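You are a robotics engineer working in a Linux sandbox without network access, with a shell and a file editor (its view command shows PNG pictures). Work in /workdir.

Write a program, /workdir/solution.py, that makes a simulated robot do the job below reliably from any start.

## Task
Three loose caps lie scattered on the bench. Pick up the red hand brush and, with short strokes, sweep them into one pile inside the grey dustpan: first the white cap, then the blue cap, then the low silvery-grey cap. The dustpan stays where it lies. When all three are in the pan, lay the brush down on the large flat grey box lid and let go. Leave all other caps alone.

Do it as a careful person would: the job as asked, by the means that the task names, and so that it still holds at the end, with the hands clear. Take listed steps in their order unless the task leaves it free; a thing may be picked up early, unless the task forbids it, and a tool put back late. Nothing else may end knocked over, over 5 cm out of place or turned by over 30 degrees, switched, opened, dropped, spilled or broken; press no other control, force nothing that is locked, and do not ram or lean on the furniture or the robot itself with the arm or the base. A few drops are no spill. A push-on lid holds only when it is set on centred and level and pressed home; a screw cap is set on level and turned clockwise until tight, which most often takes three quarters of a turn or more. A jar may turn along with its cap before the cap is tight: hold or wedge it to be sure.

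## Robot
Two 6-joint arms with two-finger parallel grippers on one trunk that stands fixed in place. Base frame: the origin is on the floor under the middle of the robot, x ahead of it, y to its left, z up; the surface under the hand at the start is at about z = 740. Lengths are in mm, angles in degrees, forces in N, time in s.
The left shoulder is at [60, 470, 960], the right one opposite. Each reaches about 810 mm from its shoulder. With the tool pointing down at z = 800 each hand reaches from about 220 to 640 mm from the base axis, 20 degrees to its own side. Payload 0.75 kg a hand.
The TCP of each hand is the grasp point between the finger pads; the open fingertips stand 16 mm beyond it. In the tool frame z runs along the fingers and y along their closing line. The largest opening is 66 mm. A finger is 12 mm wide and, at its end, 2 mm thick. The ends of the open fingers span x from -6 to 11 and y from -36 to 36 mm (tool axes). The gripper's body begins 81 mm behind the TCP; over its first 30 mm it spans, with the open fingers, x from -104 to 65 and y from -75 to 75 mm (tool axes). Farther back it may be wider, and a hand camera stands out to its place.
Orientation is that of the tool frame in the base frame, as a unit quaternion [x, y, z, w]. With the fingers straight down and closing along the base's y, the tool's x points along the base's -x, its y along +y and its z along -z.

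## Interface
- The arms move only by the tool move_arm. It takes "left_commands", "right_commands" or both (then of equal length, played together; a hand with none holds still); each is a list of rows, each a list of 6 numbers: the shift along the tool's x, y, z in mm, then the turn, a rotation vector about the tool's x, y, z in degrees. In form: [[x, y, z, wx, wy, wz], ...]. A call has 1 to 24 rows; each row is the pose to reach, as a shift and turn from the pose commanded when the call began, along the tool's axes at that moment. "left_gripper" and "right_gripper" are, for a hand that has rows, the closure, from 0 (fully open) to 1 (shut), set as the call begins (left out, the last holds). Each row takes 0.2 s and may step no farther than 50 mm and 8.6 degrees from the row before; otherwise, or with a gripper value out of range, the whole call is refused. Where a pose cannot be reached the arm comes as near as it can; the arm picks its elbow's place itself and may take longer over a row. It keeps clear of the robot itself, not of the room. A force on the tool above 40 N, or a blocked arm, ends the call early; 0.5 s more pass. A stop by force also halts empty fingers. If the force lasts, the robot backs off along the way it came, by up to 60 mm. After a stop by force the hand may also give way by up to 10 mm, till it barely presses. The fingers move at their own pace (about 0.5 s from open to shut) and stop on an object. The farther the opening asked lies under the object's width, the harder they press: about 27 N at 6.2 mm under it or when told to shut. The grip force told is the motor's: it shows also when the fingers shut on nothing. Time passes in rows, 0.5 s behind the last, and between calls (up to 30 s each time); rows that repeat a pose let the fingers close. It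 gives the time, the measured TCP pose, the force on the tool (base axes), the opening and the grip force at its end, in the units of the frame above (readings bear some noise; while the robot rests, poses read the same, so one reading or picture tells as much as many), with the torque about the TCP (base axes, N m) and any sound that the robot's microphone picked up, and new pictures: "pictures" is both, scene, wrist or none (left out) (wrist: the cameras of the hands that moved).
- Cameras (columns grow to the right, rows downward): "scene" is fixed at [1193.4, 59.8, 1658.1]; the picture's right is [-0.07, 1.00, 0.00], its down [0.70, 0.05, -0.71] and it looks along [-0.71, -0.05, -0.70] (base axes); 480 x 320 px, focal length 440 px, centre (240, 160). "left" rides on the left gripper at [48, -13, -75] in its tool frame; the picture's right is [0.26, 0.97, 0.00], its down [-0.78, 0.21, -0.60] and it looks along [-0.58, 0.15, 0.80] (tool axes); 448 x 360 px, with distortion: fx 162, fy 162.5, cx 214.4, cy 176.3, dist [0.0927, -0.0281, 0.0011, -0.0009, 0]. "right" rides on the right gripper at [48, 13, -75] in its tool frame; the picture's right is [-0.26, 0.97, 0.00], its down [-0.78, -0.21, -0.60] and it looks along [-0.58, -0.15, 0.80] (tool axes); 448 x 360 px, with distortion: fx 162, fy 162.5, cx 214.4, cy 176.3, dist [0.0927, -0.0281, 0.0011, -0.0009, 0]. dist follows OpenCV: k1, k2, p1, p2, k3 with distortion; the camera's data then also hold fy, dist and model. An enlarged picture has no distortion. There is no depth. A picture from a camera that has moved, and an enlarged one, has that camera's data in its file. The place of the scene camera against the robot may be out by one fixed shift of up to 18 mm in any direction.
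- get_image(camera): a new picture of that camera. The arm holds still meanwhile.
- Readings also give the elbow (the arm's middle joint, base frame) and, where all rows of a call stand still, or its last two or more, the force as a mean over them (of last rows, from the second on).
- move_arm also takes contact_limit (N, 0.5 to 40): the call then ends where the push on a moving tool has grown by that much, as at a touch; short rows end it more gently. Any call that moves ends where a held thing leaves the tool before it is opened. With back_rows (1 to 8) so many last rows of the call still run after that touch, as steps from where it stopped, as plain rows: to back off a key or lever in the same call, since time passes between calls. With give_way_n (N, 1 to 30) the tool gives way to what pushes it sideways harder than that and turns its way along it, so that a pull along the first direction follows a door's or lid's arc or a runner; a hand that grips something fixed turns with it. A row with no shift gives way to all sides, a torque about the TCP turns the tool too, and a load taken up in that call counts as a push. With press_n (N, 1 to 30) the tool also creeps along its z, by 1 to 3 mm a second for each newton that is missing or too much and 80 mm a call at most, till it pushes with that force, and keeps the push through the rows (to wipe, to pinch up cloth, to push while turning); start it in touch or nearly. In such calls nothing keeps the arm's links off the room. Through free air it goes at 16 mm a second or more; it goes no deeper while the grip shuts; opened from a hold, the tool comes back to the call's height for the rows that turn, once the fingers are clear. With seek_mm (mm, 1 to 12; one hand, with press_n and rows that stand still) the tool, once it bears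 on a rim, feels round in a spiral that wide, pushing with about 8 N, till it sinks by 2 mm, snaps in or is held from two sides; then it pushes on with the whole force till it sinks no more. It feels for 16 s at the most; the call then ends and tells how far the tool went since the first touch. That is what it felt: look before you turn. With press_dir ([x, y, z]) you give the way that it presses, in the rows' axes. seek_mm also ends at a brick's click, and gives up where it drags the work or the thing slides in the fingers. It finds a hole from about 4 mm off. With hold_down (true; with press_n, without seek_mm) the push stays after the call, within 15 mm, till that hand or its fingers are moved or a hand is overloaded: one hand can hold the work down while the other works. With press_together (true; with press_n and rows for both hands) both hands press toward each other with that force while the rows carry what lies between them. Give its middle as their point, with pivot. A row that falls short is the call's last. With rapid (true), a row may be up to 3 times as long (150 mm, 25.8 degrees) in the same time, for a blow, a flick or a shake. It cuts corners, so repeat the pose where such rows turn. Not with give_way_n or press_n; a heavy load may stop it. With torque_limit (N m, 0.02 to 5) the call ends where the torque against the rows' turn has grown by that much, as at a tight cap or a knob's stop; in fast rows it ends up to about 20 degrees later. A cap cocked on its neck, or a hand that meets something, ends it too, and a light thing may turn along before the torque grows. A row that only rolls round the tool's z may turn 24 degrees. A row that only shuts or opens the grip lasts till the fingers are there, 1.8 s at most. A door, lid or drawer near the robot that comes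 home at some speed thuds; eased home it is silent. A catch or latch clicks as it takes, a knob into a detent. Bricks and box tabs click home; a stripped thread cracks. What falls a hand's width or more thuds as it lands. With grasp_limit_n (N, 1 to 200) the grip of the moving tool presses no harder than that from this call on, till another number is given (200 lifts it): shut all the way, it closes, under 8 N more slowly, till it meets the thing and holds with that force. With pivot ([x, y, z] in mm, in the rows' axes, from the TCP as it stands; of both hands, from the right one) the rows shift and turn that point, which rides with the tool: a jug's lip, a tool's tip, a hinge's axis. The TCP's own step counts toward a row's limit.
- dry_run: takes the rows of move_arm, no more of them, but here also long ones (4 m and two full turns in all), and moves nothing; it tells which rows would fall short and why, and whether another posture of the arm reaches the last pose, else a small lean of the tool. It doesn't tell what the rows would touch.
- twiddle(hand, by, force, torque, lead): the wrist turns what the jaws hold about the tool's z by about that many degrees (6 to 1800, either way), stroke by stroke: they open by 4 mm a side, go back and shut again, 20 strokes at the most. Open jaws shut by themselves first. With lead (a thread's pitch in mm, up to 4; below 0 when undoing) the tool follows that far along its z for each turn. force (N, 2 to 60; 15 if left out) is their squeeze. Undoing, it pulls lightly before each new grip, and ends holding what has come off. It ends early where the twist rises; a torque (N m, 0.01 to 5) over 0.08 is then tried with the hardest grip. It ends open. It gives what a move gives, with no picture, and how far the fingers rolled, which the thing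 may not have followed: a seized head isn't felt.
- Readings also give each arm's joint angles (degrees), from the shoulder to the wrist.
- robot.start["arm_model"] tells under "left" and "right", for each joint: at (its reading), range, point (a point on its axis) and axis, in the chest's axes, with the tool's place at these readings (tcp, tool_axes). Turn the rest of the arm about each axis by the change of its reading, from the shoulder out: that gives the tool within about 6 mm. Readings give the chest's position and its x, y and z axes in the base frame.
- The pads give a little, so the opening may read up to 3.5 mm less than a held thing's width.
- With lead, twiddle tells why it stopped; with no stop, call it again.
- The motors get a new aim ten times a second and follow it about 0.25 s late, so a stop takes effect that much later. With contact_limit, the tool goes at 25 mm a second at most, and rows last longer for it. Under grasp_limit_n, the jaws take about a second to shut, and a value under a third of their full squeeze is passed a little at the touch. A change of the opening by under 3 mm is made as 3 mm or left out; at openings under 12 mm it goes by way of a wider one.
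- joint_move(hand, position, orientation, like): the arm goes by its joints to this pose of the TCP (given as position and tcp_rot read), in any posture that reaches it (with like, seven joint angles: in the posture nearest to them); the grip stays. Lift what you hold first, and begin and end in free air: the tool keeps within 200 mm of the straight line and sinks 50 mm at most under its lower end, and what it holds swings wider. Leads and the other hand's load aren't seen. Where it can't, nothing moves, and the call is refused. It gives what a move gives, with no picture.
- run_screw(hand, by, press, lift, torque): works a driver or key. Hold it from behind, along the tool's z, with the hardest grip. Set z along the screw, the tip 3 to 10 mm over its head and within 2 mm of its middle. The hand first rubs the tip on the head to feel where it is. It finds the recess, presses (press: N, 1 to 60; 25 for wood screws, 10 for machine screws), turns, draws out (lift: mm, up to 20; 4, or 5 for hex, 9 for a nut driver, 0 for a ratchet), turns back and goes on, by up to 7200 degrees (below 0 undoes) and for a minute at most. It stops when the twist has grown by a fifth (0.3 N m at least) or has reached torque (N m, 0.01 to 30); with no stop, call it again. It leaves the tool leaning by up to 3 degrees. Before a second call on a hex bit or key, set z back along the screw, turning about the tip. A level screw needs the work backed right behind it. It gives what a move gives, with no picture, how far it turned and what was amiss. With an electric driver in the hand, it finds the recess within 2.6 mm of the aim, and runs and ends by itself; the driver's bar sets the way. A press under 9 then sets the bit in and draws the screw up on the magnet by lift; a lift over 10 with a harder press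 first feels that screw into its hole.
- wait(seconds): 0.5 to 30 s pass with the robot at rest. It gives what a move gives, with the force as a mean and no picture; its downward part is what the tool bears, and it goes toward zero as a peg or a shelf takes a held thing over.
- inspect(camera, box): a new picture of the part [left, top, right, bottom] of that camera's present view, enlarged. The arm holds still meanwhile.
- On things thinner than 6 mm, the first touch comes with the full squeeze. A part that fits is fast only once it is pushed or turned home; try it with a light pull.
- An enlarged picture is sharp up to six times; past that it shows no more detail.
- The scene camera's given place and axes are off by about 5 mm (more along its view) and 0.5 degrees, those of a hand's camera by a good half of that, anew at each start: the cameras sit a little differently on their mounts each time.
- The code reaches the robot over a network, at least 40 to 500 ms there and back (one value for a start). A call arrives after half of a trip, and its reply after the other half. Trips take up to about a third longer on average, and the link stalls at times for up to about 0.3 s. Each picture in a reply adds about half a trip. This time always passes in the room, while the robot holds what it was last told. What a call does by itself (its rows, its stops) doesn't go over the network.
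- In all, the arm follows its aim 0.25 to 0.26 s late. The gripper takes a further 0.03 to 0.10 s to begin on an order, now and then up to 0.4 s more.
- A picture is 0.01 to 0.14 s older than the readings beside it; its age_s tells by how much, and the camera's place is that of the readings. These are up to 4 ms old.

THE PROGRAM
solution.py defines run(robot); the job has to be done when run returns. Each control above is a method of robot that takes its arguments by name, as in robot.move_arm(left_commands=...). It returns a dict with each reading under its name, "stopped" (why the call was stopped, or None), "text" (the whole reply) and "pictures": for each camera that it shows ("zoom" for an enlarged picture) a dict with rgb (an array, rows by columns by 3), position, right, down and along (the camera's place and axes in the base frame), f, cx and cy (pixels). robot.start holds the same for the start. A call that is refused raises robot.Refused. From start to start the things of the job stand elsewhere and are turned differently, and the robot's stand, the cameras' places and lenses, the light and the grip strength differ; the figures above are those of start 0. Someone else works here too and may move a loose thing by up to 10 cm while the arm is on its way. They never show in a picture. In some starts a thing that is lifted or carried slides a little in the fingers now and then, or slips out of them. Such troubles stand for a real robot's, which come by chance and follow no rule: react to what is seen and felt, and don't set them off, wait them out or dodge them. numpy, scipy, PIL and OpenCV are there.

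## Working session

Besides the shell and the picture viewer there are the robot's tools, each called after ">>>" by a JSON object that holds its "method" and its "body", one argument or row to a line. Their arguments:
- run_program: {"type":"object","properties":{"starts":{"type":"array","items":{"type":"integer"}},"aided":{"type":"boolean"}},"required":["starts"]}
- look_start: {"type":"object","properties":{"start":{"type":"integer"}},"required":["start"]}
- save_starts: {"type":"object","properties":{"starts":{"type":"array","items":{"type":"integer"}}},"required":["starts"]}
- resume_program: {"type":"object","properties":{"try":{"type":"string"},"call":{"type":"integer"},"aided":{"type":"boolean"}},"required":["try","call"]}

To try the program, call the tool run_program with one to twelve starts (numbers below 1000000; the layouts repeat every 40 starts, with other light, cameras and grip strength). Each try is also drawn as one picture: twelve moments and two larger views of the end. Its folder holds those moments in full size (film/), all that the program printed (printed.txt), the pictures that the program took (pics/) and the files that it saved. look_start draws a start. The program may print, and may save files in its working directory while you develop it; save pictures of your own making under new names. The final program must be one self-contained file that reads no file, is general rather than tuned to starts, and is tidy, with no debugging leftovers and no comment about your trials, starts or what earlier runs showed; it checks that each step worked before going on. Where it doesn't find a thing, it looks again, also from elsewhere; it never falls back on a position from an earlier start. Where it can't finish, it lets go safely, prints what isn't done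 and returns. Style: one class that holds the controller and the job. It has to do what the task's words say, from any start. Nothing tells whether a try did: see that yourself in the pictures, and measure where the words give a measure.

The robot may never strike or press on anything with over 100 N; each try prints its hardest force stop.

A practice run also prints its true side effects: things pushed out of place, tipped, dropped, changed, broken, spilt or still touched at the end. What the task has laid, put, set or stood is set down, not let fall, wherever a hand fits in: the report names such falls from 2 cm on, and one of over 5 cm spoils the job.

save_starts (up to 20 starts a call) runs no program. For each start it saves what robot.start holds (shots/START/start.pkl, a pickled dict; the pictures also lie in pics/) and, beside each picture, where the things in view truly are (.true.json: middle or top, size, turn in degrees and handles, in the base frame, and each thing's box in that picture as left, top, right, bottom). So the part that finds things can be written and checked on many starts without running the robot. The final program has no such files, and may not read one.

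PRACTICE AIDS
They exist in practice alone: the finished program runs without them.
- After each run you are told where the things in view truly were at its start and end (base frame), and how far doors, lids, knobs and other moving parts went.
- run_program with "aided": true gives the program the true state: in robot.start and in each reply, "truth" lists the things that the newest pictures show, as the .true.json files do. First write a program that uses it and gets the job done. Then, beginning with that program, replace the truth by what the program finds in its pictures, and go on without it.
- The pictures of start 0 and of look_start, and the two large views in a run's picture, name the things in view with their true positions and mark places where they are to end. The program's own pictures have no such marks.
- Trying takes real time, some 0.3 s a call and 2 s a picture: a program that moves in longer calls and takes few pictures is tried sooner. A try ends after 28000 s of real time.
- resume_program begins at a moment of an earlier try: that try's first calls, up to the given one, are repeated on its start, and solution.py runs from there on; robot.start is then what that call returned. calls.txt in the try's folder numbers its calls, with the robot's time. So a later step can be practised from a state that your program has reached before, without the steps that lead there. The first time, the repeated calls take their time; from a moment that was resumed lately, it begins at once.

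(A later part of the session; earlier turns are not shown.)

```bash
cd /workdir; cat src/b_move.py src/c_see.py
```

```text
class Sweeper:
    """The controller and the job. InterruptedError ends a step that went wrong, RuntimeError the job."""

    def __init__(self, robot):
        self.robot, self.reply = robot, robot.start
        self.state = np.zeros(6 * len(SLOT))
        self.cov = np.zeros((len(self.state),) * 2)
        self.found, self.lens = set(), {}
        self.sent, self.bias = {}, {}  # the pose last commanded, and what each joint has fallen short of it
        for hand in SIDE:
            self.reset(hand, 0, JOINT_SPREAD)
            self.reset(hand + " camera", 0, MOUNT_SPREAD)
            self.rebase(hand)
        self.reset("wobble", 0, WOBBLE_SPREAD)
        self.holder, self.grip = None, None  # the hand with the brush, and its pose in the brush's frame
        self.seats, self.casts = [], []  # how each picture showed the brush in the left hand, and its colour cast
        self.pan_age, self.route, self.stroke = 0, None, None
        self.doubts, self.stuck = np.zeros(len(HOLDS)), set()  # each hold's added price; hands that found no stroke
        self.slack = 0  # mm taken off the brush's margins where they leave no way
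        self.swept, self.laid = [], False

    # ---------------------------------------------------------------- moving

    def reading(self, hand):
        return frame(self.reply[hand + "_position"], Rotation.from_quat(self.reply[hand + "_tcp_rot"]).as_matrix())

    def opening(self, hand):
        return self.reply[hand + "_gripper_width"]

    def pose(self, hand):
        """Where the tool truly is."""
        q = inverse(hand, self.reading(hand))
        return forward(hand, q + self.state[SLOT[hand]] + FLEX * gravity(hand, q))

    def rebase(self, hand):
        """At the start and after a stop, the command is the pose that holds the arm where it is."""
        q = inverse(hand, self.reading(hand))
        self.sent[hand], self.bias[hand] = forward(hand, q - 0.75 * SAG * gravity(hand, q)), np.zeros(6)

    def anchor(self, hand):
        """After a row that fell short the command is unknown; a small move by the joints gives a known one."""
        pose = raised(forward(hand, np.clip(inverse(hand, self.reading(hand)), JOINT_LOW, JOINT_HIGH)), 15)
        try:
            self.reply = self.robot.joint_move(hand=hand, position=pose[:3, 3].tolist(),
                                               orientation=Rotation.from_matrix(pose[:3, :3]).as_quat().tolist(),
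                                               like=self.reply[hand + "_joint angles"])
        except self.robot.Refused:
            return
        if self.reply["stopped"]:
            self.rebase(hand)
        else:
            self.sent[hand] = pose

    def play(self, paths, pictures=False, **options):
        """Command these poses, one to a row."""
        count = max(map(len, paths.values()))
        paths = {hand: path + path[-1:] * (count - len(path)) for hand, path in paths.items()}
        for first in range(0, count, 24):
            call = dict(options)
            for hand, path in paths.items():
                start, part = self.sent[hand], path[first:first + 24]
                call[hand + "_commands"] = [[*local(start, pose[:3, 3]).tolist(),
                                             *(turn_between(start, pose) / DEG).tolist()] for pose in part]
            if pictures and first + 24 >= count:
                call["pictures"] = "wrist"
            self.reply = self.robot.move_arm(**call)
            stopped, short = self.reply["stopped"], "out of reach" in self.reply["text"]
            for hand, path in paths.items():
                self.sent[hand] = path[first:first + 24][-1]
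                if stopped or short:
                    self.rebase(hand)
                if short:
                    self.anchor(hand)
            if self.holder and self.opening(self.holder) < 8:
                self.note_fall()
                raise InterruptedError("the brush left the hand")
            if stopped or short:
                raise InterruptedError(stopped or "a pose was out of reach")

    def move(self, paths, touching=False, **options):
        """Take the tools through these true poses, leading each joint by its sag and friction."""
        mm, degrees = (149, 25) if options.get("rapid") else (49, 8.5)
        rows, ends = {}, {}
        for hand, path in paths.items():
            q, bias = inverse(hand, self.reading(hand)), self.bias[hand]
            load = gravity(hand, q)
            band = FRICTION + FRICTION_BY_LOAD * abs(load)
            pull = np.clip((inverse(hand, self.sent[hand]) + SAG * load + bias - q) / band, -1, 1)
            rows[hand] = [self.sent[hand]]
            for pose in path:
                aim = np.clip(inverse(hand, pose), JOINT_LOW - 2 * DEG, JOINT_HIGH + 2 * DEG)
                load = gravity(hand, aim)
                aim -= self.state[SLOT[hand]] + FLEX * load
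                pull = np.clip(pull + (aim - q) / (0.08 * DEG), -1, 1)
                if len(rows[hand]) == 1:
                    tensed = forward(hand, q - SAG * gravity(hand, q) - bias + 0.9 * pull * band)
                    rows[hand] += straight(rows[hand][-1], tensed, mm, degrees)
                led = np.clip(aim - SAG * load - bias + pull * (FRICTION + FRICTION_BY_LOAD * abs(load)), *JOINT_STOPS)
                spare = STALL_LOAD - shoulder_load(hand, pose, self.grip if self.holder == hand else None)
                slowed = 1 if options.get("rapid") else (q[1] - aim[1]) / DEG / max(0.8, 2.6 * spare)
                rows[hand] += straight(rows[hand][-1], forward(hand, led), mm, degrees, slowed)
                q = aim
            ends[hand] = q, abs(pull) > 0.99
        self.play({hand: poses[1:] for hand, poses in rows.items()}, **options)
        for hand, (aim, sliding) in ends.items():
            miss = inverse(hand, self.reading(hand)) - aim
            if not touching and abs(miss).max() < 2.5 * DEG:
                self.bias[hand] = np.clip(self.bias[hand] + 0.5 * sliding * np.clip(miss, -0.01, 0.01), -0.02, 0.02)

    def relax(self, hand):
        """Take the strain out of the arm, so that it stays where it is when the fingers let go."""
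        q = inverse(hand, self.reading(hand))
        self.play({hand: straight(self.sent[hand], forward(hand, q - SAG * gravity(hand, q)), 12, 3)}, pictures=True)

    def set_grip(self, hand, opening, force=200, pictures=False):
        closure = {hand + "_gripper": float(1 - opening / 66)}
        self.play({hand: [self.sent[hand]] * 3}, pictures, grasp_limit_n=force, **closure)

    def aloft(self, hand, pose):
        """The pose, raised so far that hand and brush pass over everything on the bench."""
        points = np.array([(0, 36, 16), (0, -36, 16), (65, 0, -70), (30, 75, -81), (30, -75, -81)], float)
        if self.holder == hand:
            points = np.vstack([points, local(self.grip, body_points(self.grip, 0)[:, :3])])
        return lifted(hand, pose, max(0, TRANSIT - apply(pose, points)[:, 2].min()))

    def descent(self, hand, pose):
        """Poses from high over a pose down to it, the last steps short."""
        top = self.aloft(hand, pose)[2, 3] - pose[2, 3]
        return [lifted(hand, pose, z) for z in (130, 100, 70, 44, 24, 10) if z < top] + [pose]

    def flight(self, hand, target):
        """Poses that lead straight up, and then over to high above the target."""
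        start, end = self.pose(hand), self.aloft(hand, target)
        heavy = self.holder == hand and shoulder_load(hand, start, self.grip) > MOST_LOAD + 0.1
        first = unloading(hand, start) if heavy and norm(wrist(hand, start)) < ELBOW_REACH + 14 else []
        start = first[-1] if first else start
        top = self.aloft(hand, start)
        rise, near, far = top[2, 3] - start[2, 3], wrist(hand, end), wrist(hand, top)
        if norm(wrist(hand, start)) > EASY_REACH and norm(near) < norm(far) + 3:
            top = with_wrist(hand, top, max(norm(near) - 3, EASY_REACH), max(near[2], far[2]))
            lift = draw_in(hand, start, top)
        elif rise > 15:
            lift = [lifted(hand, start, by) for by in np.linspace(0, rise, int(rise / 36) + 2)[1:]] + [top]
        else:
            lift = []
        return first + lift + [self.aloft(hand, pose) for pose in swing(hand, top, end)]

    def fly(self, hand, target, **options):
        """Fly to high above the target, once the other hand is out of the way."""
        self.rest("left" if hand == "right" else "right")
        self.move({hand: self.flight(hand, target)}, **options)

    def rest(self, hand):
        target = tool([330, 540 * SIDE[hand], 1100], 20 * DEG * SIDE[hand], 0)
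        if norm(self.pose(hand)[:3, 3] - target[:3, 3]) > 60:
            self.move({hand: self.flight(hand, target)})

    # ---------------------------------------------------------------- the map

    def known(self, name):
        return name in self.found

    def pose_of(self, name):
        return place(self.state[SLOT[name]])

    def spot_of(self, name):
        return self.state[SLOT[name]][:3].copy()

    def reset(self, name, value, spread):
        """Set an entry of the state anew, independent of all that was learnt."""
        slot = SLOT[name]
        self.state[slot] = value
        self.cov[slot, :], self.cov[:, slot] = 0, 0
        self.cov[slot, slot] = np.diag(np.square(spread))

    def loosen(self, name, spread):
        self.cov[SLOT[name], SLOT[name]] += np.diag(np.square(spread))

    def guess(self, name, value):
        """Put a thing on the map at a rough place."""
        height, tilt = (3, 1.5 * DEG) if name == "brush" else (0.5, 0)
        self.reset(name, value, [60, 60, height, 0 if name in CAPS else 0.3, tilt, 0])

    def view_of(self, hand):
        """The newest picture of a hand's camera, prepared for measuring."""
        picture = self.reply["pictures"][hand]
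        colour = np.log(cv2.GaussianBlur(picture["rgb"].astype(np.float32), (0, 0), 0.7) + 15)
        red = np.clip((colour[..., 0] - colour[..., 1:].max(-1) - 0.1) / 0.6, 0, 1)
        joints = inverse(hand, self.reading(hand))
        camera = frame(picture["position"], np.column_stack([picture[k] for k in ("right", "down", "along")]))
        lens = Record(focal=np.array([picture["f"], picture.get("fy", picture["f"])]),
                      centre=np.array([picture["cx"], picture["cy"]]) - 0.5, dist=picture.get("dist", np.zeros(5)),
                      mount=np.linalg.inv(forward(hand, joints)) @ camera,
                      free={held: free_mask(hand, held, red.shape, picture["cx"]) for held in (False, True)})
        self.lens[hand] = lens
        return Record(hand=hand, lens=lens, joints=joints + FLEX * gravity(hand, joints), colour=colour, red=red,
                      grey=colour.mean(-1), free=lens.free[self.holder == hand])

    @staticmethod
    def camera(view, state):
        """Where the camera truly was, by this state."""
        joints = view.joints + state[SLOT[view.hand]] + state[SLOT["wobble"]]
        return forward(view.hand, joints) @ view.lens.mount @ place(state[SLOT[view.hand + " camera"]])

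    def plan_view(self, view, image, points):
        """A picture's values at a grid of points, and where they are in free view."""
        pixels = project(view.lens, self.camera(view, self.state), points)
        return sample(image, pixels), sample(view.free, pixels)

    def solve(self, view, name, points, pixels, normals, sigma, start):
        """Fit the state so that a thing's points lie on these pixels, along the normals.

        Returns the state, its covariance, the misses in pixels and how surprising the fit is.
        """
        def misses(state):
            seen = project(view.lens, self.camera(view, state), apply(place(state[SLOT[name]]), points))
            return ((seen - pixels) * normals).sum(-1)

        active = [i for key in (view.hand, view.hand + " camera", "wobble", name)
                  for i in range(SLOT[key].start, SLOT[key].stop) if self.cov[i, i] > 0]
        state, slope = start, np.zeros((len(points), len(start)))
        for step in range(6):
            miss = misses(state)
            if step % 3 == 0:
                for i in active:
                    slope[:, i] = (misses(state + 1e-4 * (np.arange(len(state)) == i)) - miss) / 1e-4
            noise = sigma ** 2 * (1 + (miss / (3.0 if step < 2 else 1.0)) ** 2 * (name not in CAPS))
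            spread = slope @ self.cov @ slope.T
            total = spread + np.diag(noise)
            pull = np.linalg.solve(total, slope @ (state - self.state) - miss)
            state = self.state + self.cov @ slope.T @ pull
        shared = slope @ self.cov
        return state, self.cov - shared.T @ np.linalg.solve(total, shared), misses(state), pull @ spread @ pull

    def accept(self, name, state, cov):
        self.state, self.cov = state, (cov + cov.T) / 2
        self.reset("wobble", 0, WOBBLE_SPREAD)
        self.found.add(name)

    # ---------------------------------------------------------------- things with straight edges

    def match(self, view, name, value, span, turns, most):
        """The best places of a thing's outline within span of value, as states with their scores."""
        step, pose = 4.0, place(value)
        eye = self.camera(view, self.state)[:3, 3]
        near = len(turns) < 30
        outlines = []
        for turn in turns:
            pose = place(value + [0, 0, 0, turn, 0, 0])
            points, _, dark = edge_samples(name, local(pose, eye if near else value[:3] + [0, 0, 600]))
            if name == "pan" and not near:
                points, dark = points[points[:, 0] <= PAN_LIP], dark[points[:, 0] <= PAN_LIP]
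            outlines.append((apply(pose, points), dark @ pose[:3, :3].T))
        level = outlines[0][0][:, 2].mean()
        if near:
            outlines = [(eye + (p - eye) * (level - eye[2]) / (p[:, 2:] - eye[2]), d) for p, d in outlines]
        every = np.concatenate([p[:, :2] for p, _ in outlines])
        low, count = every.min(0) - span, (2 * np.asarray(span) / step).astype(int) + 1
        image, free = self.plan_view(view, view.red if name == "brush" else view.grey,
                                     grid(low, every.max(0) + span + 3 * step, step, level))
        gx, gy = np.gradient(cv2.GaussianBlur(image, (0, 0), 1.0))
        scale = free / (np.hypot(gx, gy) + (0.008 if name == "lid" else 0.025))
        gx, gy, toll = gx * scale, gy * scale, np.float32(0.3) * free
        scores = np.zeros((len(turns), *count), np.float32)
        for score, (points, dark) in zip(scores, outlines):
            fields = {}
            for (i, j), (dx, dy) in zip(np.rint((points[:, :2] - span - low) / step).astype(int), dark[:, :2].tolist()):
                if (dx, dy) not in fields:
                    fields[dx, dy] = -(gx * dx + gy * dy) / max(np.hypot(dx, dy), 0.1) - toll
                score += fields[dx, dy][i:i + count[0], j:j + count[1]]
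        shifts = (np.moveaxis(np.indices(count), 0, -1) * step - span)
        if near:
            scores -= 1.5 * np.log1p((norm(shifts) / 10) ** 2 + (np.array(turns)[:, None, None] / (4 * DEG)) ** 2)
        best = scores.max(0)
        return [(value + [*shifts[i, j], 0, turns[scores[:, i, j].argmax()], 0, 0], best[i, j])
                for i, j in peaks(best, -np.inf, 5, most)]

    def snap(self, view, name, state, span):
        """For each visible edge point of a thing, the nearby edge in the picture."""
        camera, pose = self.camera(view, state), place(state[SLOT[name]])
        points, along, dark = edge_samples(name, local(pose, camera[:3, 3]))
        pixels, ahead, aside = (project(view.lens, camera, apply(pose, points + by)) for by in (0, along, dark))
        normals = (ahead - pixels)[:, ::-1] * [1, -1] / np.maximum(norm(ahead - pixels), 1e-9)[:, None]
        normals *= np.sign(((aside - pixels) * normals).sum(-1))[:, None]
        offsets = np.arange(-span - 1, span + 1.1, 0.25)
        profile = sample(view.red if name == "brush" else view.grey,
                         pixels[:, None] + offsets[:, None] * normals[:, None])
        drop, offsets = profile[:, :-8] - profile[:, 8:], offsets[4:-4]
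        best = (drop * np.exp(-0.5 * (offsets / span) ** 2)).argmax(1)
        visible = (sample(view.free, pixels[None])[0] > 0) & (norm(apply(pose, points) - camera[:3, 3]) < 800)
        least = {"brush": 0.2, "lid": 0.025}.get(name, 0.07)
        good = visible & (drop[np.arange(len(best)), best] > least) & (abs(offsets[best]) < span)
        return points[good], (pixels + offsets[best, None] * normals)[good], normals[good], visible.sum()

    def fit(self, view, name, value):
        """Pull a thing's outline from value onto the picture's edges; the map stays as it is."""
        state = self.state.copy()
        state[SLOT[name]] = value
        for span in (14, 7, 3, 2) if name == "brush" else (5, 3, 2):
            points, pixels, normals, visible = self.snap(view, name, state, span)
            if len(points) < 10:
                return Record(score=-np.inf, sure=False, visible=visible)
            state, cov, miss, surprise = self.solve(view, name, points, pixels, normals, 1.5, state)
        hits = int((abs(miss) < 1).sum())
        return Record(state=state, cov=cov, surprise=surprise, visible=visible, score=hits - 0.7 * (visible - hits),
                      sure=hits >= max(14, 0.55 * visible))

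    def try_anew(self, view, name, value):
        """Like fit, but as if the thing had never been seen."""
        kept = self.state.copy(), self.cov.copy()
        self.guess(name, value)
        result = self.fit(view, name, value)
        self.state, self.cov = kept
        return result

    def track(self, view, name):
        """Update a known thing from a view: True if seen, False if missing, None if out of view."""
        value = self.state[SLOT[name]].copy()
        expected = self.snap(view, name, self.state, 2)[3]
        if expected < 14:
            return None
        span, turns = (40, 2) if name == "bench" else (110, 7)
        turns, results = np.arange(-turns, turns + 1) * 3 * DEG, []
        for moved, _ in self.match(view, name, value, (span, span), turns, 2 if name == "pan" else 1):
            result = self.fit(view, name, moved)
            if name != "bench" and (not result.sure or result.surprise > 25):
                result = self.try_anew(view, name, moved)
                result.sure &= result.score > 18
                result.score -= 8  # a thing more likely stays where it is
            results.append(result)
        result = max(results, key=lambda result: (result.sure, result.score))
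        if not result.sure or result.surprise > 25:
            return False if expected > 25 else None
        self.accept(name, result.state, result.cov)
        return True

    def search(self, views, name, middle, span, turns, z=BENCH, pitch=0.0, roll=0.0):
        """Look for a thing anywhere in a region of these views and put it on the map."""
        rough = [(score, view, value) for view in views
                 for value, score in self.match(view, name, np.array([*middle, z, 0, pitch, roll]), span, turns, 2)]
        results = []
        for _, view, value in sorted(rough, key=lambda found: -found[0])[:4]:
            starts = [value]
            if name == "pan":
                starts.append(value + [*(PAN_LIP * way(value[3])), np.pi, 0, 0])
            for start in starts:
                (start, _), = self.match(view, name, start, (24, 24), np.arange(-2, 3) * 2 * DEG, 1)
                results.append((self.try_anew(view, name, start), view))
        best, first = max(results, key=lambda found: found[0].score)
        if not best.sure or best.score < 15:
            return False
        self.accept(name, best.state, best.cov)
        for view in views:
            if view is not first:
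                self.track(view, name)
        return True

    def search_brush(self, views, middle, span, z=BENCH):
        """Search for the brush in each way that it can rest and point; keep what all views bear out best."""
        before, outcomes = (self.state, self.cov), []
        for (height, pitch, roll), turns in product(RESTS, np.split(ALL_ROUND, 2)):
            self.state, self.cov = (part.copy() for part in before)
            if self.search(views, "brush", middle, span, turns, z + height, pitch, roll):
                support = [self.brush_support(view) for view in views]
                outcomes.append((sum(support) + 5 * (roll == 0), self.state, self.cov))
        _, self.state, self.cov = max(outcomes, key=lambda outcome: outcome[0], default=(0, *before))
        return bool(outcomes)

    def brush_support(self, view):
        """How well a view agrees with the map's brush: in its outline, and in where the yellow bristles are."""
        points, _, _, visible = self.snap(view, "brush", self.state, 2)
        brush, support = self.pose_of("brush"), 1.7 * len(points) - 0.7 * visible
        eye = local(brush, self.camera(view, self.state)[:3, 3])
        if visible > 20 and eye[2] < abs(eye[1]):
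            colour, free = self.plan_view(view, view.colour, apply(brush, grid((10, -8), (110, 9), 4, 22)))
            yellow = colour[..., 1] - colour[..., 2] - np.median(view.colour[:110, :, 1] - view.colour[:110, :, 2])
            support += 15 * free.mean() * np.sign(np.median(yellow) - 0.13)
        return support

    # ---------------------------------------------------------------- caps

    def rings(self, view, low, high):
        """What looks like a cap in a region: its rim's middle, and how blue and how white it is."""
        def response(z):
            return ring_response(*self.plan_view(view, view.colour, grid(low, high, 2.0, z)), 2.0)

        foot = response(BENCH + 2)
        scores = {height: 0.6 * response(BENCH + height + 1) + 0.4 * foot for height in set(CAPS.values())}
        circle = np.array([way(a) for a in np.arange(0, 360, 15) * DEG])
        camera, found = self.camera(view, self.state), []
        eye = camera[:3, 3]
        for i, j in peaks(np.maximum(*scores.values()), 0.42, 18, 6):
            around = np.s_[max(i - 4, 0):i + 5, max(j - 4, 0):j + 5]
            rims, fits = {}, {}
            for height, score in scores.items():
                fits[height] = score[around].max()
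                weight = np.maximum(score[around] - 0.8 * fits[height], 1e-9)
                cells = grid(low, high, 2.0, BENCH + height + 1)[around]
                rims[height] = (cells * weight[..., None]).sum((0, 1)) / weight.sum()
            rim = rims[max(fits, key=fits.get)]
            colour, free = self.plan_view(view, view.colour, rim + np.array([12, 20, 25, 55])[:, None, None] * circle)
            if free[2].mean() < 0.8 or norm(rim - eye) > 700 or self.edge_room(rim) < 0:
                continue
            around = np.percentile(colour[3], 65, axis=0)
            tint = np.median(colour[:2], (0, 1)) - around
            blue, light = tint[2] - tint[0], np.percentile(colour[:3].mean(-1), 20) - around.mean()
            stain = blue < -0.2 and light < -0.1 and max(fits.values()) < 0.52
            if not stain:
                pixels = {height: project(view.lens, camera, rims[height]) for height in rims}
                found.append(Record(view=view, spot=rim, rims=rims, pixels=pixels, score=max(fits.values()),
                                    blue=blue, light=light))
        return found
```

```bash
cd /workdir; cat src/e_plan.py
```

```text
    # ---------------------------------------------------------------- planning

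    def terrain(self, without=()):
        """The heights of the things on the bench, cell by cell, and the room round them at each level."""
        height = np.zeros(CELLS, np.uint8)

        def paint(image, pose, x0, x1, y0, y1, value):
            corners = apply(pose, [(x0, y0, 0), (x1, y0, 0), (x1, y1, 0), (x0, y1, 0)])[:, :2]
            cv2.fillConvexPoly(image, np.rint((corners - CORNER)[:, ::-1] / CELL * 16).astype(np.int32), value, shift=4)

        pan, caps = self.pose_of("pan"), np.zeros(CELLS, np.uint8)
        paint(height, self.pose_of("lid"), -LID_HALF[0], LID_HALF[0], -LID_HALF[1], LID_HALF[1], int(LID_HEIGHT))
        for depth, side in product(range(0, 170, 7), (1, -1)):
            paint(height, pan, depth, PAN_DEPTH, 119.5 * side, 121.5 * side, int(8 + 0.27 * depth))
        paint(height, pan, PAN_DEPTH - 3, PAN_DEPTH, -PAN_HALF, PAN_HALF, 51)
        paint(height, pan, PAN_DEPTH, PAN_LENGTH, -12, 12, 64)
        for name in CAPS.keys() - set(without):
            middle = np.rint((self.spot_of(name)[:2] - CORNER)[::-1] / CELL).astype(int).tolist()
            for image in [height] + [caps] * (name in self.swept):
                cv2.circle(image, middle, int(CAP_RADIUS / CELL), 26 if image is height else 1, -1)

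        def room(blocked):
            return CELL * (np.minimum(cv2.distanceTransform(np.uint8(~blocked), cv2.DIST_L2, 5).ravel(), 400) - 0.5)

        floor = np.zeros(CELLS, np.uint8)
        paint(floor, pan, 0, PAN_DEPTH, -PAN_HALF, PAN_HALF, 1)
        return Record(height=height.ravel(), room=np.array([room(height > level) for level in LEVELS]),
                      outside=room((height > 0) | (floor > 0)), inside=room((height > 0) & (caps == 0)))

    def edge_room(self, points):
        """How far points lie within the bench's edges."""
        at = local(self.pose_of("bench"), points)
        return np.minimum(np.minimum(at[..., 0], BENCH_DEPTH - at[..., 0]), -at[..., 1])

    def brush_room(self, land, spots, direction, height, hand="left"):
        """For each hold and each place of the cap: how much room the brush has; negative out of reach."""
        grip, cells = GRIP[hand], cells_at(spots)
        body = body_points(grip, WIDTH[hand])
        x, y = spots[:, :2].T.astype(np.float32)
        far = self.spot_of("bench")[0] + BENCH_DEPTH + 20
        rooms = []
        for hold in HOLDS:
            brush = brush_at_cap(direction, hold, height)
            points, pose = apply(brush, body[:, :3]), brush @ grip
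            levels, high = level_at(points[:, 2]), points[:, 2] > BENCH + 25
            room = np.minimum(x + np.float32((points[:, 0] - body[:, 3])[high].min() - PLATFORM_X - 4),
                              np.float32(far - points[:, 0].max()) - x)
            for level, offset, radius in zip(levels.tolist(), cell_offsets(points).tolist(), body[:, 3].tolist()):
                if level < len(LEVELS) - 1:
                    np.minimum(room, land.room[level].take(cells + offset, mode="clip") - radius, out=room)
            (wx, wy, wz), (zx, zy, zz) = wrist(hand, pose).tolist(), pose[:3, 2].tolist()
            radius = np.maximum(np.hypot(x + wx, y + wy), 1)
            ex, ey = (x + wx) / radius, (y + wy) / radius
            slant = np.minimum(np.hypot(radius, wz) / 604, 1)
            droop = np.arccos(slant) - np.arctan2(wz, radius)
            bend = -(ex * zx + ey * zy) * np.sin(droop) - zz * np.cos(droop)
            room = np.minimum(room, 2 * np.minimum(float(np.sqrt(REACH ** 2 - wz ** 2)) - radius,
                                                   x + float(platform_gap(pose[:3, 3] - 55 * pose[:3, 2]))))
            outward = ex * float(np.cos(direction)) + ey * float(np.sin(direction)) > -0.3
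            by_elbow = outward * np.minimum(0.5 * (ELBOW_REACH + 4 - np.hypot(radius, wz)), 8)
            room = np.minimum(room, np.maximum(100 * (MOST_LOAD - shoulder_load(hand, pose, grip, x, y)), by_elbow))
            hx, hy = brush[:2, 0].tolist()
            easy = (bend > 0.22) & (radius > LEAST_RADIUS + 5) & (ex * hx + ey * hy > -0.85)
            rooms.append(np.where(easy & (hand == "left" or hold[3] == 0), room + self.slack, -1))
        return np.array(rooms)

    def cap_room(self, land, spots, turn):
        """How much room a cap has at these places when it moves at this angle to the way into the pan."""
        deep = local(self.pose_of("pan"), spots)[..., 0] > PAN_LIP + 20
        room = np.where(deep | (abs(turn) < 50 * DEG), land.inside[cells_at(spots)], land.outside[cells_at(spots)])
        room = np.minimum(room - CAP_RADIUS, self.edge_room(spots) - 8)
        for name in self.swept:
            room = np.where(norm(spots - self.spot_of(name)) < 2 * CAP_RADIUS - 14, -1, room)
        return room

    @staticmethod
    def price(brush_room, cap_room, start, end, turn):
        """The price of strokes from start to end (in the pan's frame), for each hold."""
        side, along, pitch, roll = HOLDS.T[..., None]
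        length = norm(end - start)
        mouth = (abs(end[:, 1]) < PAN_HALF) & (end[:, 0] < PAN_DEPTH) & (abs(turn) < 50 * DEG)
        mounts = mouth & (start[:, 0] < OVER_LIP) & (end[:, 0] > -38)
        mounting = np.where(end[:, 0] < -12, np.inf, 1 + (start[:, 0] < -55) + 6 * turn ** 2)
        awkward = 0.9 * roll ** 2 + 0.15 * (along < 50) + 0.35 * (along > 100) + 1.2 * (pitch - 3 * DEG)
        awkward += 0.7 * (pitch == 5.5 * DEG) + (along == DIPPED) * (4 + abs(side) * np.where(pitch < 20 * DEG, 3, 0.7))
        unfit = 14 * roll ** 2 + 1.5 * (along < 50) + 8 * (pitch - 3 * DEG) + 1e3 * (along == DIPPED)
        travel = 1 + length / 200 + 0.4 * (length / 140) ** 2 + crowding(cap_room) + np.where(mounts, mounting, 0)
        return np.float32(awkward) + crowding(brush_room) + np.float32(unfit) * mounts + np.float32(travel)

    def pile_price(self, spots):
        """The price of leaving the next cap at these places: low where it adds well to the pile."""
        depth, side, _ = np.moveaxis(local(self.pose_of("pan"), spots), -1, 0)
        inside = (depth > PAN_LIP + CAP_RADIUS) & (depth < PAN_DEPTH - CAP_RADIUS) & (abs(side) < PAN_HALF - CAP_RADIUS)
        if not self.swept:
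            return np.where(inside, (depth - 145) ** 2 / 350 + side ** 2 / 700, np.inf)
        apart = np.array([np.maximum(0, norm(spots - self.spot_of(name)) - 2 * CAP_RADIUS) for name in self.swept])
        price = apart.min(0) ** 2 / 90 + apart.max(0) ** 2 / 300 + np.maximum(0, 90 - depth) ** 2 / 120
        if len(self.swept) == 1:
            price += np.maximum(0, 125 - depth) ** 2 / 900
        return np.where(inside, price, np.inf)

    def chart(self, name, land):
        """The price of the cheapest way to the pile from every place, on a 10 mm grid in the pan's frame."""
        pan = self.pose_of("pan")
        nodes = grid((-950, -950), (951, 951), 10, 0)
        world = apply(pan, nodes) * [1, 1, 0] + [0, 0, BENCH]
        used = (self.cap_room(land, world, 0) > 0) & (world[..., 1] > -300) & (norm(world - shoulder("left")) < 960)
        rows, columns = np.nonzero(used)
        number = np.full(used.shape, len(rows))
        number[used] = np.arange(len(rows))
        nodes, spots, costs, targets = nodes[used], world[used], [], []
        steps = [(a, b) for a, b in product(range(-4, 5), repeat=2) if sorted((abs(a), abs(b))) in
                 ([0, 1], [1, 4], [1, 2], [1, 1])]
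        for a, b in steps:
            turn, step = np.arctan2(b, a), 10 * np.array([a, b, 0])
            direction = self.state[SLOT["pan"]][3] + turn
            brush = np.pad(self.brush_room(land, spots, direction, CAPS[name]), ((0, 0), (0, 1)))
            cap = np.append(self.cap_room(land, spots, turn), 0)
            run_up = self.brush_room(land, spots - RUN_UP * way(direction), direction, CAPS[name])
            run = np.minimum(brush[:, :-1], run_up)
            run[DRAGS], path = brush[DRAGS, :-1], np.inf
            for count in range(1, int((LONGEST + 5) / norm(step)) + 1):
                target = number[np.clip(rows + count * a, 0, 190), np.clip(columns + count * b, 0, 190)]
                run, path = np.minimum(run, brush[:, target]), np.minimum(path, cap[target])
                if count * norm(step) > 19:
                    costs.append(self.price(run, path, nodes, nodes + count * step, turn).min(0))
                    targets.append(target)
        costs, targets = np.array(costs), np.array(targets)
        values = np.full(used.shape, 1e3, np.float32)
        values[used] = np.minimum(self.pile_price(spots), 1e3)
        for _ in range(60):
            risky = values + 0.1 * np.minimum(cv2.dilate(values, np.ones((3, 3))) - values, 20)
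            better = np.minimum(values[used], (costs + np.append(risky[used], np.inf)[targets]).min(0))
            if (values[used] - better).max() < 1e-3:
                break
            values[used] = better
        return Record(name=name, values=risky, pan=pan, things=self.landmarks(name))

    def landmarks(self, name):
        others = [self.spot_of(other) for other in (*CAPS, "lid") if other != name]
        return np.vstack([others, apply(self.pose_of("pan"), [(0, 120, 0), (0, -120, 0), (PAN_LENGTH, 0, 0)])])

    def next_stroke(self, name):
        """The best next stroke for a cap, or None if none is of use."""
        hand, land, cap, pan = self.holder, self.terrain([name]), self.spot_of(name), self.pose_of("pan")
        if not self.route or self.route.name != name or norm(self.route.things - self.landmarks(name)).max() > 10:
            self.route = self.chart(name, land)
        lengths = np.arange(0, LONGEST + 1, 5)
        start, options = np.repeat(local(pan, cap)[None], len(lengths), 0), []
        for turn in np.arange(-23, 25) * 7.5 * DEG:
            direction = self.state[SLOT["pan"]][3] + turn
            ends = cap + lengths[:, None] * way(direction)
            gap = (-CAP_RADIUS - start[0, 0]) / max(np.cos(turn), 0.1)
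            inward = abs(turn) < 50 * DEG and start[0, 0] < OVER_LIP
            flicks = inward and gap < LIP_GAP + 10 and abs(start[0, 1]) < PAN_HALF
            run_ups = np.array([max(RUN_UP, -FLICK_FROM - gap) if flicks else RUN_UP, RUN_UP])
            spots = np.vstack([cap - run_ups[:, None] * way(direction), ends])
            room = self.brush_room(land, spots, direction, CAPS[name], hand)
            room[DRAGS, :2] = room[DRAGS, 2:3]
            run = np.minimum.accumulate(room[:, 1:], 1)[:, 1:]
            path = self.cap_room(land, ends, turn)
            path = np.minimum.accumulate(np.where((lengths < 20) & (path > path[0] - 0.5), np.maximum(path, 12), path))
            after = np.minimum(self.value_at(ends), self.pile_price(ends))
            if hand == "right":
                after = np.minimum(after, 200) + np.maximum(0, from_shoulder("left", ends) - EASY_SWEEP + 30) / 5
            price = self.price(run, path, start, local(pan, ends), turn) + after + 1.5 * flicks * (room[:, :1] < 8)
            price += self.doubts[:, None]
            price[:, lengths < 15] = np.inf
            for h, k in zip(*np.unravel_index(np.argsort(price, None)[:4], price.shape)):
                options.append(Record(price=price[h, k], direction=direction, hold=HOLDS[h], length=lengths[k], gap=gap,
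                                      run_up=0 if DRAGS[h] else run_ups[int(room[h, 0] < 8)], start=cap, drags=DRAGS[h],
                                      mounts=inward and gap < lengths[k] and self.in_pan(ends[k], OVER_LIP), name=name))
        for stroke in sorted(options, key=lambda option: option.price):
            if stroke.price >= min(self.pile_price(cap) - 0.5, 500):
                break
            ends = [self.stroke_pose(name, stroke, at) for at in (-stroke.run_up, stroke.length)]
            if all(reachable(hand, tipped(pose, slack), self.grip, np.inf) for pose in ends for slack in (0, 3 * DEG)):
                return stroke
        return None

    def learn(self, stroke, cap):
        """Make the place that a stroke began at as dear as it proved to be, and doubt a hold that missed the cap."""
        nodes = apply(self.route.pan, grid((-950, -950), (951, 951), 10, 0))
        near = norm((nodes - stroke.start)[..., :2]) < 11
        if self.holder == "left":
            self.route.values[near] = np.maximum(self.route.values[near], stroke.price)
        missed = norm(cap - stroke.start) < min(0.4 * stroke.length, 12) and not stroke.mounts
        missed |= stroke.mounts and stroke.gap < LIP_GAP + 10 and not self.in_pan(cap, OVER_LIP)
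        alike = (HOLDS[:, 2:] == stroke.hold[2:]).sum(1) + (HOLDS[:, 1] == stroke.hold[1])
        self.doubts = self.doubts + alike ** 2 / 6 if missed else self.doubts / 2

    def value_at(self, spots):
        """The chart's price at these places; a dead end next door counts as dear, not as endless."""
        at = local(self.route.pan, spots)[:, 1::-1] / 10 + 95
        corners = np.floor(at).astype(int)[:, None] + np.array(list(product((0, 1), repeat=2)))
        values = self.route.values[corners[..., 1].clip(0, 190), corners[..., 0].clip(0, 190)]
        weights = np.prod(1 - abs(at[:, None] - corners), -1)
        return (np.minimum(values, values.min(1, keepdims=True) + 25) * weights).sum(1)

    def in_pan(self, spot, least):
        depth, side, _ = local(self.pose_of("pan"), spot)
        return bool(least < depth < PAN_DEPTH and abs(side) < PAN_HALF)

    def free_spot(self, grips, near, margin=20):
        """A pose in which the brush stands clear on the bench and can be held by each (hand, grip).

        Its bristles keep the margin from the bench's edges.
        """
        land, options = self.terrain(), []
        spots = grid((260, -260), (700, 560), 20, BENCH).reshape(-1, 3)
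        body = np.vstack([body_points(grip, 66) for _, grip in grips])
        for heading in np.arange(0, 360, 15) * DEG:
            points = spots[:, None] + body[:, :3] @ rot_z(heading).T
            levels = level_at(points[0, :, 2])
            room = np.where(levels == 0, land.outside[cells_at(points)], land.room[levels, cells_at(points)])
            room = (np.minimum(room, points[..., 0] - PLATFORM_X) - body[:, 3]).min(1)
            edge = self.edge_room(points[:, levels == 0]).min(1)
            room = np.minimum(room, edge - margin)
            price = 2 * crowding(room - 10) + np.maximum(0, 70 - room) / 30 + np.maximum(0, 100 - edge) / 25
            price += np.maximum(0, PLATFORM_X + 165 - points[:, levels == 0, 0].min(1)) / 50  # room to topple
            price += norm(spots - near[:3, 3]) / 250 + abs(wrap(heading - np.arctan2(near[1, 0], near[0, 0]))) / 2
            options += [(p, frame(spot, rot_z(heading))) for p, spot in zip(price, spots) if np.isfinite(p)]
        for _, pose in sorted(options, key=lambda option: option[0]):
            if all(reachable(hand, shifted(pose @ held, 12 * way(a * DEG)), grip) for hand, grip in grips
                   for held in (grip, eased(hand, grip)) for a in range(0, 360, 90)):
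                return pose
        return None
```

```bash
cd /workdir; cat src/f_job.py
```

```text
    # ---------------------------------------------------------------- handling the brush

    def note_fall(self):
        """The brush is no longer in the hand; the map keeps only a rough idea of where it went."""
        self.note_brush(self.pose(self.holder) @ np.linalg.inv(self.grip), BENCH)
        self.found.discard("brush")

    def note_brush(self, pose, z):
        self.guess("brush", [*pose[:2, 3], z, np.arctan2(pose[1, 0], pose[0, 0]), 0, 0])
        self.holder = None

    def footprint(self):
        """The level frame on the bench or lid under the brush's handle, with x toward its head."""
        *_, z, yaw, _, roll = self.state[SLOT["brush"]]
        z -= min(RESTS, key=lambda rest: abs(rest[2] - roll))[0]
        x, y, _ = apply(self.pose_of("brush"), (0, 0, HANDLE_HEIGHT))
        return frame([x, y, BENCH if z < BENCH + 9 else z], rot_z(yaw))

    def clasp(self, hand, grip, width, opening=66, force=200, run_in=0):
        """Shut the fingers on the brush where it is at least this wide, from this pose over its footprint."""
        if self.opening(hand) < 60:
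            self.set_grip(hand, 66)
        in_place = self.check_brush(hand)
        self.found.discard("brush")
        if not in_place:
            raise InterruptedError("the brush isn't where it was")
        target = self.footprint() @ grip
        ready = target @ frame([0, 0, -run_in])
        self.fly(hand, ready, **{hand + "_gripper": 1 - opening / 66})
        self.move({hand: self.descent(hand, ready) + straight(ready, target, 10, 5)})
        self.set_grip(hand, 0, force)
        if not width - 7 < self.opening(hand) < 42:
            self.set_grip(hand, 66)
            raise InterruptedError("the grip missed the brush")
        return target

    def take(self, hand, grip):
        """Pick the standing brush up: with the left hand by its handle, with the right by its head."""
        target = self.clasp(hand, raised(eased(hand, grip), 3), WIDTH[hand])
        if self.opening(hand) < WIDTH[hand] - 0.8:  # the brush lies behind the pads, where it can roll
            self.set_grip(hand, WIDTH[hand] + 18)
            self.move({hand: [raised(target, 6)]})
            self.set_grip(hand, 0)
        self.holder, self.grip, self.seats = hand, grip, [(0, 0)]
        if grip[2, 1]:  # the brush follows a sideways lean of the pads by half
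            self.grip = frame(grip[:3, 3], rot_x(-np.arctan(grip[2, 1] / grip[1, 1]) / 2) @ grip[:3, :3])
        self.loosen(hand, 2 * WOBBLE_SPREAD)
        self.move({hand: self.flight(hand, target)})
        if hand == "left":
            self.settle()

    def settle(self):
        """Ease the left hand's grip for a moment, so that the head sinks till the butt rests under the camera."""
        self.set_grip("left", 0, SOFT_GRIP)
        self.play({"left": [self.sent["left"]] * 2}, pictures=True, grasp_limit_n=200, left_gripper=1.0)
        self.seats = []
        self.note_seat(self.view_of("left"))

    def touch_down(self, hand, target):
        """Lower the brush step by step, in a soft grip that lets it swing level, till the bench bears it.

        The hand then stays behind. The right hand also feels the push; the left one's camera sees the head lift.
        """
        watched = hand == "left"
        height, pitch, lags, forces = 11 + watched * self.seat()[1], 0, [], []
        self.move({hand: self.descent(hand, lifted(hand, target, 2 * height + 8))}, touching=True)
        self.set_grip(hand, 0, SOFT_GRIP)
        while height > -25 and pitch > -2 * DEG:
            pose = lifted(hand, target, height)
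            self.move({hand: [pose] * 2}, touching=True, pictures=watched)
            if watched:
                self.seats = []
                self.note_seat(self.view_of(hand))
                pitch = self.seat()[0] - np.arcsin((self.pose(hand) @ np.linalg.inv(self.grip))[2, 0])
            lags.append(self.pose(hand)[2, 3] - pose[2, 3])
            forces.append(self.reply[hand + "_wrist_force"][2])
            if pitch < 3 * DEG and lags[-1] - min(lags[0], 0) > (4.5 if lags[-1] > lags[-2:][0] + 3 else 9):
                break
            if not watched and forces[-1] > max(np.median(forces), 2) + 5:
                break
            height -= np.clip(140 * pitch, 5, 12)
        if pitch < -2 * DEG:
            self.move({hand: [lifted(hand, self.pose(hand), min(-30 * pitch, 4))]}, touching=True)

    def put(self, pose):
        """Stand the brush on its bristles in this pose, and let go."""
        hand, target = self.holder, pose @ eased(self.holder, self.grip)
        self.fly(hand, target)
        self.touch_down(hand, target)
        self.let_go(pose, by_head=hand == "right")

    def red_column(self, hand):
        """The column in which the newest picture shows the brush, just beyond the fingertips."""
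        weights = (self.view_of(hand).red[70:150] > 0.25).sum(0) + 1e-6
        return np.average(np.arange(len(weights)), weights=weights)

    def let_go(self, pose, opening=66, run_out=0, by_head=False):
        """Open the fingers on the brush, which stands in this pose, and lift the hand off it.

        If the head follows a finger as it opens, the brush is toppling; that finger pushes it back upright.
        """
        hand, width = self.holder, self.opening(self.holder)
        self.relax(hand)
        self.note_brush(pose, pose[2, 3])
        held = self.red_column(hand)
        for pushes_left in (3, 2, 1, 0):
            self.set_grip(hand, width + 5)
            self.set_grip(hand, opening, pictures=by_head)
            lean = self.red_column(hand) - held if by_head else 0
            if abs(lean) < TOPPLING or not pushes_left:
                break
            self.move({hand: [self.pose(hand) @ frame([0, -5 * np.sign(lean), 0])] * 2}, touching=True)
        if run_out:
            self.move({hand: [self.pose(hand) @ frame([0, 0, -run_out])]})
        self.move({hand: self.flight(hand, self.pose(hand))})
        self.found.add("brush")

    def get_brush(self, hand):
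        """Bring the brush into this hand for sweeping, well seated."""
        if self.holder == "left" and self.seat()[0] < -4 * DEG:
            self.settle()
        if self.holder == hand == "left" and (self.seat()[1] > MOST_SLIDE or abs(self.seat()[0]) > 12 * DEG):
            self.put_aside()
        for _ in range(5):
            if self.holder == hand and self.grip is GRIP[hand]:
                return
            if not self.holder:
                self.stand_brush()
            if not self.holder and self.can_take(hand, GRIP[hand]):
                self.take(hand, GRIP[hand])
            else:
                self.hand_to(hand, [GRIP[hand]])
        raise InterruptedError(f"the brush didn't come into the {hand} hand")

    def put_aside(self):
        brush = self.pose(self.holder) @ np.linalg.inv(self.grip)
        spot = self.free_spot([(self.holder, self.grip)], brush)
        if spot is not None:
            self.put(spot)

    def can_take(self, hand, grip, opening=66):
        brush, body = self.footprint(), body_points(grip, opening)[-6:]
        points = apply(brush, body[:, :3])
        room = self.terrain().room[level_at(points[:, 2]), cells_at(points)] - body[:, 3]
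        return room.min() > 0 and well_within_reach(hand, brush, grip, 5)

    def stand_brush(self):
        """Make sure that the brush is on the map and stands on its bristles."""
        rolled = False
        for _ in range(7):
            if not self.known("brush"):
                self.find_brush()
            roll = self.state[SLOT["brush"]][5]
            if not roll:
                return
            rolled = roll != np.pi and not rolled and self.roll_over(np.sign(roll))
            if not rolled:
                self.hang_and_lay()
        raise RuntimeError("the brush doesn't stay on its bristles")

    def roll_over(self, side):
        """Roll the brush from its side onto its back where it lies, if a hand has room for that."""
        for along, tilt, hand, facing in product((-80, -112), (0, 15, -15), SIDE, (1, -1)):
            grips = rolling(along, side, facing, tilt * DEG)
            path = [self.footprint() @ grip for grip in grips]
            turns = np.ptp([inverse(hand, pose) for pose in path], axis=0)
            if turns.max() < 150 * DEG and all(self.can_take(hand, grip, 44) for grip in grips[::7]):
                self.clasp(hand, grips[0], WIDTH["left"], opening=44, run_in=25)
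                self.holder, self.grip = hand, pinch(along, HANDLE_HEIGHT, facing, tilt * DEG, -side * 135 * DEG)
                try:
                    self.move({hand: path}, touching=True)
                finally:
                    if self.holder:
                        self.let_go(self.footprint(), 44, run_out=30)
                self.found.discard("brush")
                return True
        return False

    def plan_laying(self):
        """A hand, its pinch on the lying brush's handle and on the hanging brush, a spot, and the way down to it."""
        roll = self.state[SLOT["brush"]][5]
        side, flip = round(np.sin(roll)), -1 if roll else 1
        z, height, last_tilt = (15, 22, 20) if side else (13 if roll else HANDLE_HEIGHT - 3, HANDLE_HEIGHT + 4, 45)
        near = self.footprint() @ frame([0, 0, 0], rot_z(np.pi * (flip < 0)))
        for lean, along, hand, facing in product((0, 25, -25, 40, -40), (-112, -80, -128), SIDE, (1, -1)):
            grips = [pinch(along, z + abs(lean) / 7, facing, tilt * DEG, lean * DEG)
                     for tilt in (0, 20, 35, 48, -20, -35, -50)]
            grip = next((grip for grip in grips if self.can_take(hand, grip, 34)), None)
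            if grip is None:
                continue
            arc = [(rot_y(pitch) @ [along - TUFT_TIP, 0, height], tilt)
                   for pitch, tilt in np.linspace((68, 45), (0, last_tilt), 16) * DEG]
            laying = [pinch(TUFT_TIP + at[0], at[2], flip * facing, tilt) for at, tilt in arc]
            uses = [rolling(-80, -side, f, 0)[::7] for f in (1, -1)] if side else [[GRIP[hand]], [HEAD_GRIPS[0]]]
            for use in uses:
                spot = self.free_spot([(hand, pose) for pose in laying[::15] + use], near, 80 if side else 40)
                if spot is not None:
                    return Record(hand=hand, grip=grip, hanging=pinch(along, HANDLE_HEIGHT, flip * facing, 90 * DEG),
                                  upright=pinch(along, z, facing, 0), spot=spot, opening=44 if side else 66,
                                  path=[spot @ pose for pose in laying])
        raise RuntimeError("no hand reaches the brush")

    def hang_and_lay(self):
        """Lift the brush by its handle, so that it hangs, and lay it down where there is room.

        From its back or its bristles it comes onto its bristles, from its side onto the other side.
        """
        plan = self.plan_laying()
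        hand = plan.hand
        start = self.clasp(hand, plan.grip, WIDTH["left"], 44, SOFT_GRIP, run_in=25 * abs(plan.grip[2, 1]))
        self.holder, self.grip = hand, plan.hanging
        upright = self.footprint() @ plan.upright

        def carry():
            reach = np.clip(norm(wrist(hand, start)), 380, 480)
            self.move({hand: self.flight(hand, with_wrist(hand, upright, reach, 0))})
            self.set_grip(hand, 0)
            self.fly(hand, plan.path[0])
            self.move({hand: self.descent(hand, plan.path[0]) + plan.path}, touching=True)
            self.let_go(plan.spot, plan.opening)

        self.persist(carry, lambda: not self.holder, 4)
        self.found.discard("brush")

    def hand_to(self, hand, grips):
        """Stand the brush where this hand can take it by one of these grips."""
        if self.holder:
            brush, givers = self.pose(self.holder) @ np.linalg.inv(self.grip), [(self.holder, self.grip)]
        else:
            brush, givers = self.pose_of("brush"), [("left", GRIP["left"]), *(("right", grip) for grip in HEAD_GRIPS)]
            givers = [giver for giver in givers if self.can_take(*giver)]
        for giver, grip in product(givers[:6], grips[:6]):
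            spot = self.free_spot([giver, (hand, grip)], brush)
            if spot is not None:
                if not self.holder:
                    self.take(*giver)
                self.put(spot)
                return
        if self.holder:
            raise RuntimeError(f"the brush can't be brought within reach of the {hand} hand")
        self.hang_and_lay()

    def lid_spot(self, grip):
        """The pose nearest the lid's middle in which the right hand can stand the brush by this grip."""
        lid, options = self.pose_of("lid"), []
        for x, y, heading in product(range(-60, 61, 15), range(-45, 46, 15), np.arange(0, 360, 15) * DEG):
            pose = frame([x, y, LID_HEIGHT], rot_z(heading))
            margin = (LID_HALF - abs(apply(pose, [(-142, 0, 0), (-25, 0, 0), (142, 0, 0)])[:, :2])).min(1)
            if margin[1:].min() > 8:
                options.append((np.hypot(x, y) + 0.6 * max(0, 20 - margin[0]), lid @ pose))
        for _, pose in sorted(options, key=lambda option: option[0]):
            if well_within_reach("right", pose, grip, 8):
                return pose
        return None

    def find_lid(self):
        points, tried = list(product(np.linspace(-159, 159, 4), (-119, 0, 119), [LID_HEIGHT + 3])), []
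        for _ in range(3):
            view = self.look("right", apply(self.pose_of("lid"), points), tried=tried)
            if view is not None and view.seen["lid"]:
                return
        self.found.discard("lid")
        self.survey()

    def lay_brush(self):
        """One step toward having the brush on the lid; sets laid once it is seen there."""
        if self.holder == "right" and self.lid_spot(self.grip) is not None:
            self.put(self.lid_spot(self.grip))
            return
        if not self.holder:
            if not self.known("brush") or local(self.pose_of("lid"), self.spot_of("brush"))[2] > 9:
                self.laid = self.brush_on_lid()
                if self.laid:
                    return
            self.stand_brush()
            self.find_lid()
            grips = [grip for grip in HEAD_GRIPS if self.can_take("right", grip)][:10]
            prices = [np.inf if spot is None else 3 * rank + norm((spot[:3, 3] - self.spot_of("lid"))[:2])
                      for rank, spot in enumerate(map(self.lid_spot, grips))]
            if np.isfinite(prices).any():
                self.take("right", grips[np.argmin(prices)])
                return
        self.hand_to("right", [grip for grip in HEAD_GRIPS if self.lid_spot(grip) is not None])

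    def brush_on_lid(self):
        self.find_brush()
        self.find_lid()
        points = local(self.pose_of("lid"), apply(self.pose_of("brush"), [(-25, 0, 57), (125, 0, 57)]))
        return bool((abs(points[:, :2]) < LID_HALF).all())

    # ---------------------------------------------------------------- sweeping

    def stroke_pose(self, name, stroke, at, seat=(0, 0)):
        """The tool's pose when a stroke has carried the cap this far."""
        cap, (pitch, slide) = stroke.start * [1, 1, 0] + at * way(stroke.direction), seat
        brush = shifted(brush_at_cap(stroke.direction, stroke.hold, CAPS[name]), cap)
        tip = apply(brush, (TUFT_TIP, 0, 0))
        floor = 3.0 * (self.in_pan(apply(brush, (stroke.hold[1], 0, 0)), 10) or self.edge_room(tip) < 0)
        return raised(tipped(brush @ self.grip, -pitch), HOVER + floor + slide)

    def sweep_stroke(self, name, stroke):
        """One stroke. The lip catches a slow cap, so the cap is set before it and then flicked over."""
        hand, length, flick = self.holder, stroke.length, stroke.mounts and stroke.gap < LIP_GAP + 10
        if stroke.mounts:
            slant = np.cos(stroke.direction - self.state[SLOT["pan"]][3])
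            length = stroke.gap + FLICK_TO / slant if flick else stroke.gap - LIP_GAP
        self.fly(hand, self.stroke_pose(name, stroke, -stroke.run_up, self.seat()), pictures=True)
        self.note_seat(self.view_of(hand))
        if self.seat()[1] > MOST_SLIDE + 3:
            return
        steps = np.linspace(-stroke.run_up, length + 7 * stroke.drags, int(np.ceil((length + stroke.run_up) / 22)) + 1)
        push = [self.stroke_pose(name, stroke, at, self.seat()) for at in steps]
        back = self.stroke_pose(name, stroke, length - 10 * (not stroke.drags), self.seat())
        if flick:
            self.move({hand: self.descent(hand, push[0])}, touching=True)
        self.guess(name, [*(stroke.start + length * way(stroke.direction)), 0, 0, 0])
        self.stroke = stroke
        if flick:
            self.move({hand: push[-1:]}, touching=True, rapid=True)
        else:
            self.move({hand: self.descent(hand, push[0]) + push + [push[-1], raised(back, 4)]}, touching=True)

    def sweep_step(self):
        """Look at the next cap and give it one stroke; it counts as swept while it is seen in the pile."""
        name = next(name for name in CAPS if name not in self.swept)
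        margin = {"left": np.inf, None: 55, "right": 0}[self.holder]
        hand = "right" if self.for_right_hand(name, 0 if "left" in self.stuck else margin) else "left"
        hand = "left" if "right" in self.stuck else hand
        self.get_brush(hand)
        self.find_cap(name)
        if self.pan_age > 5:
            self.find_pan("left")
            self.find_cap(name)
        if self.stroke:
            self.learn(self.stroke, self.spot_of(name))
        self.stroke = None
        if hand == "right" and not self.for_right_hand(name, 0):
            return
        self.get_brush(hand)
        stroke = self.next_stroke(name)
        if stroke:
            self.stuck.clear()
            self.sweep_stroke(name, stroke)
        elif np.isfinite(self.pile_price(self.spot_of(name))):
            self.swept = [cap for cap in self.swept if self.in_pan(self.spot_of(cap), PAN_LIP)] + [name]
            self.slack = 0
        elif hand == "left" and not self.for_right_hand(name, 0) and self.slack < 6:
            self.slack, self.route, self.pan_age = self.slack + 3, None, np.inf
        else:
            self.stuck.add(hand)
            if len(self.stuck) > self.for_right_hand(name, 0):
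                raise RuntimeError(f"the brush can't take the {name} cap to the pan's mouth")

    def for_right_hand(self, name, margin):
        cap = self.spot_of(name)
        return from_shoulder("left", cap) > EASY_SWEEP + margin and from_shoulder("right", cap) < EASY_SWEEP + 30

    # ---------------------------------------------------------------- the job

    def persist(self, step, done, tries):
        """Repeat a step till done; a step that was interrupted is taken up from the state it left."""
        mishaps = 0
        for _ in range(tries):
            try:
                step()
            except InterruptedError as mishap:
                print("trying again:", mishap)
                mishaps += 1
                if mishaps > 8:
                    break
            if done():
                return
        raise RuntimeError("too many tries")

    def withdraw(self):
        """Set down the brush if a hand still has it, and take both hands away."""
        if self.holder:
            self.put_aside()
        for hand in SIDE:
            self.rest(hand)

    def work(self):
        try:
            self.persist(self.survey, lambda: len(self.found) >= len(EDGES) + len(CAPS), 2)
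            for count in range(len(CAPS)):
                self.persist(self.sweep_step, lambda: len(self.swept) > count, 60)
            self.persist(self.lay_brush, lambda: self.laid, 14)
        except (RuntimeError, ValueError, self.robot.Refused) as trouble:
            undone = [f"the {name} cap isn't in the pan" for name in CAPS if name not in self.swept]
            print(f"stopping: {trouble}; not done:", ", ".join(undone + ["the brush isn't on the lid"]))
        for _ in range(3):
            try:
                return self.withdraw()
            except (InterruptedError, self.robot.Refused) as trouble:
                print("the hands haven't withdrawn yet:", trouble)


def run(robot):
    Sweeper(robot).work()
```

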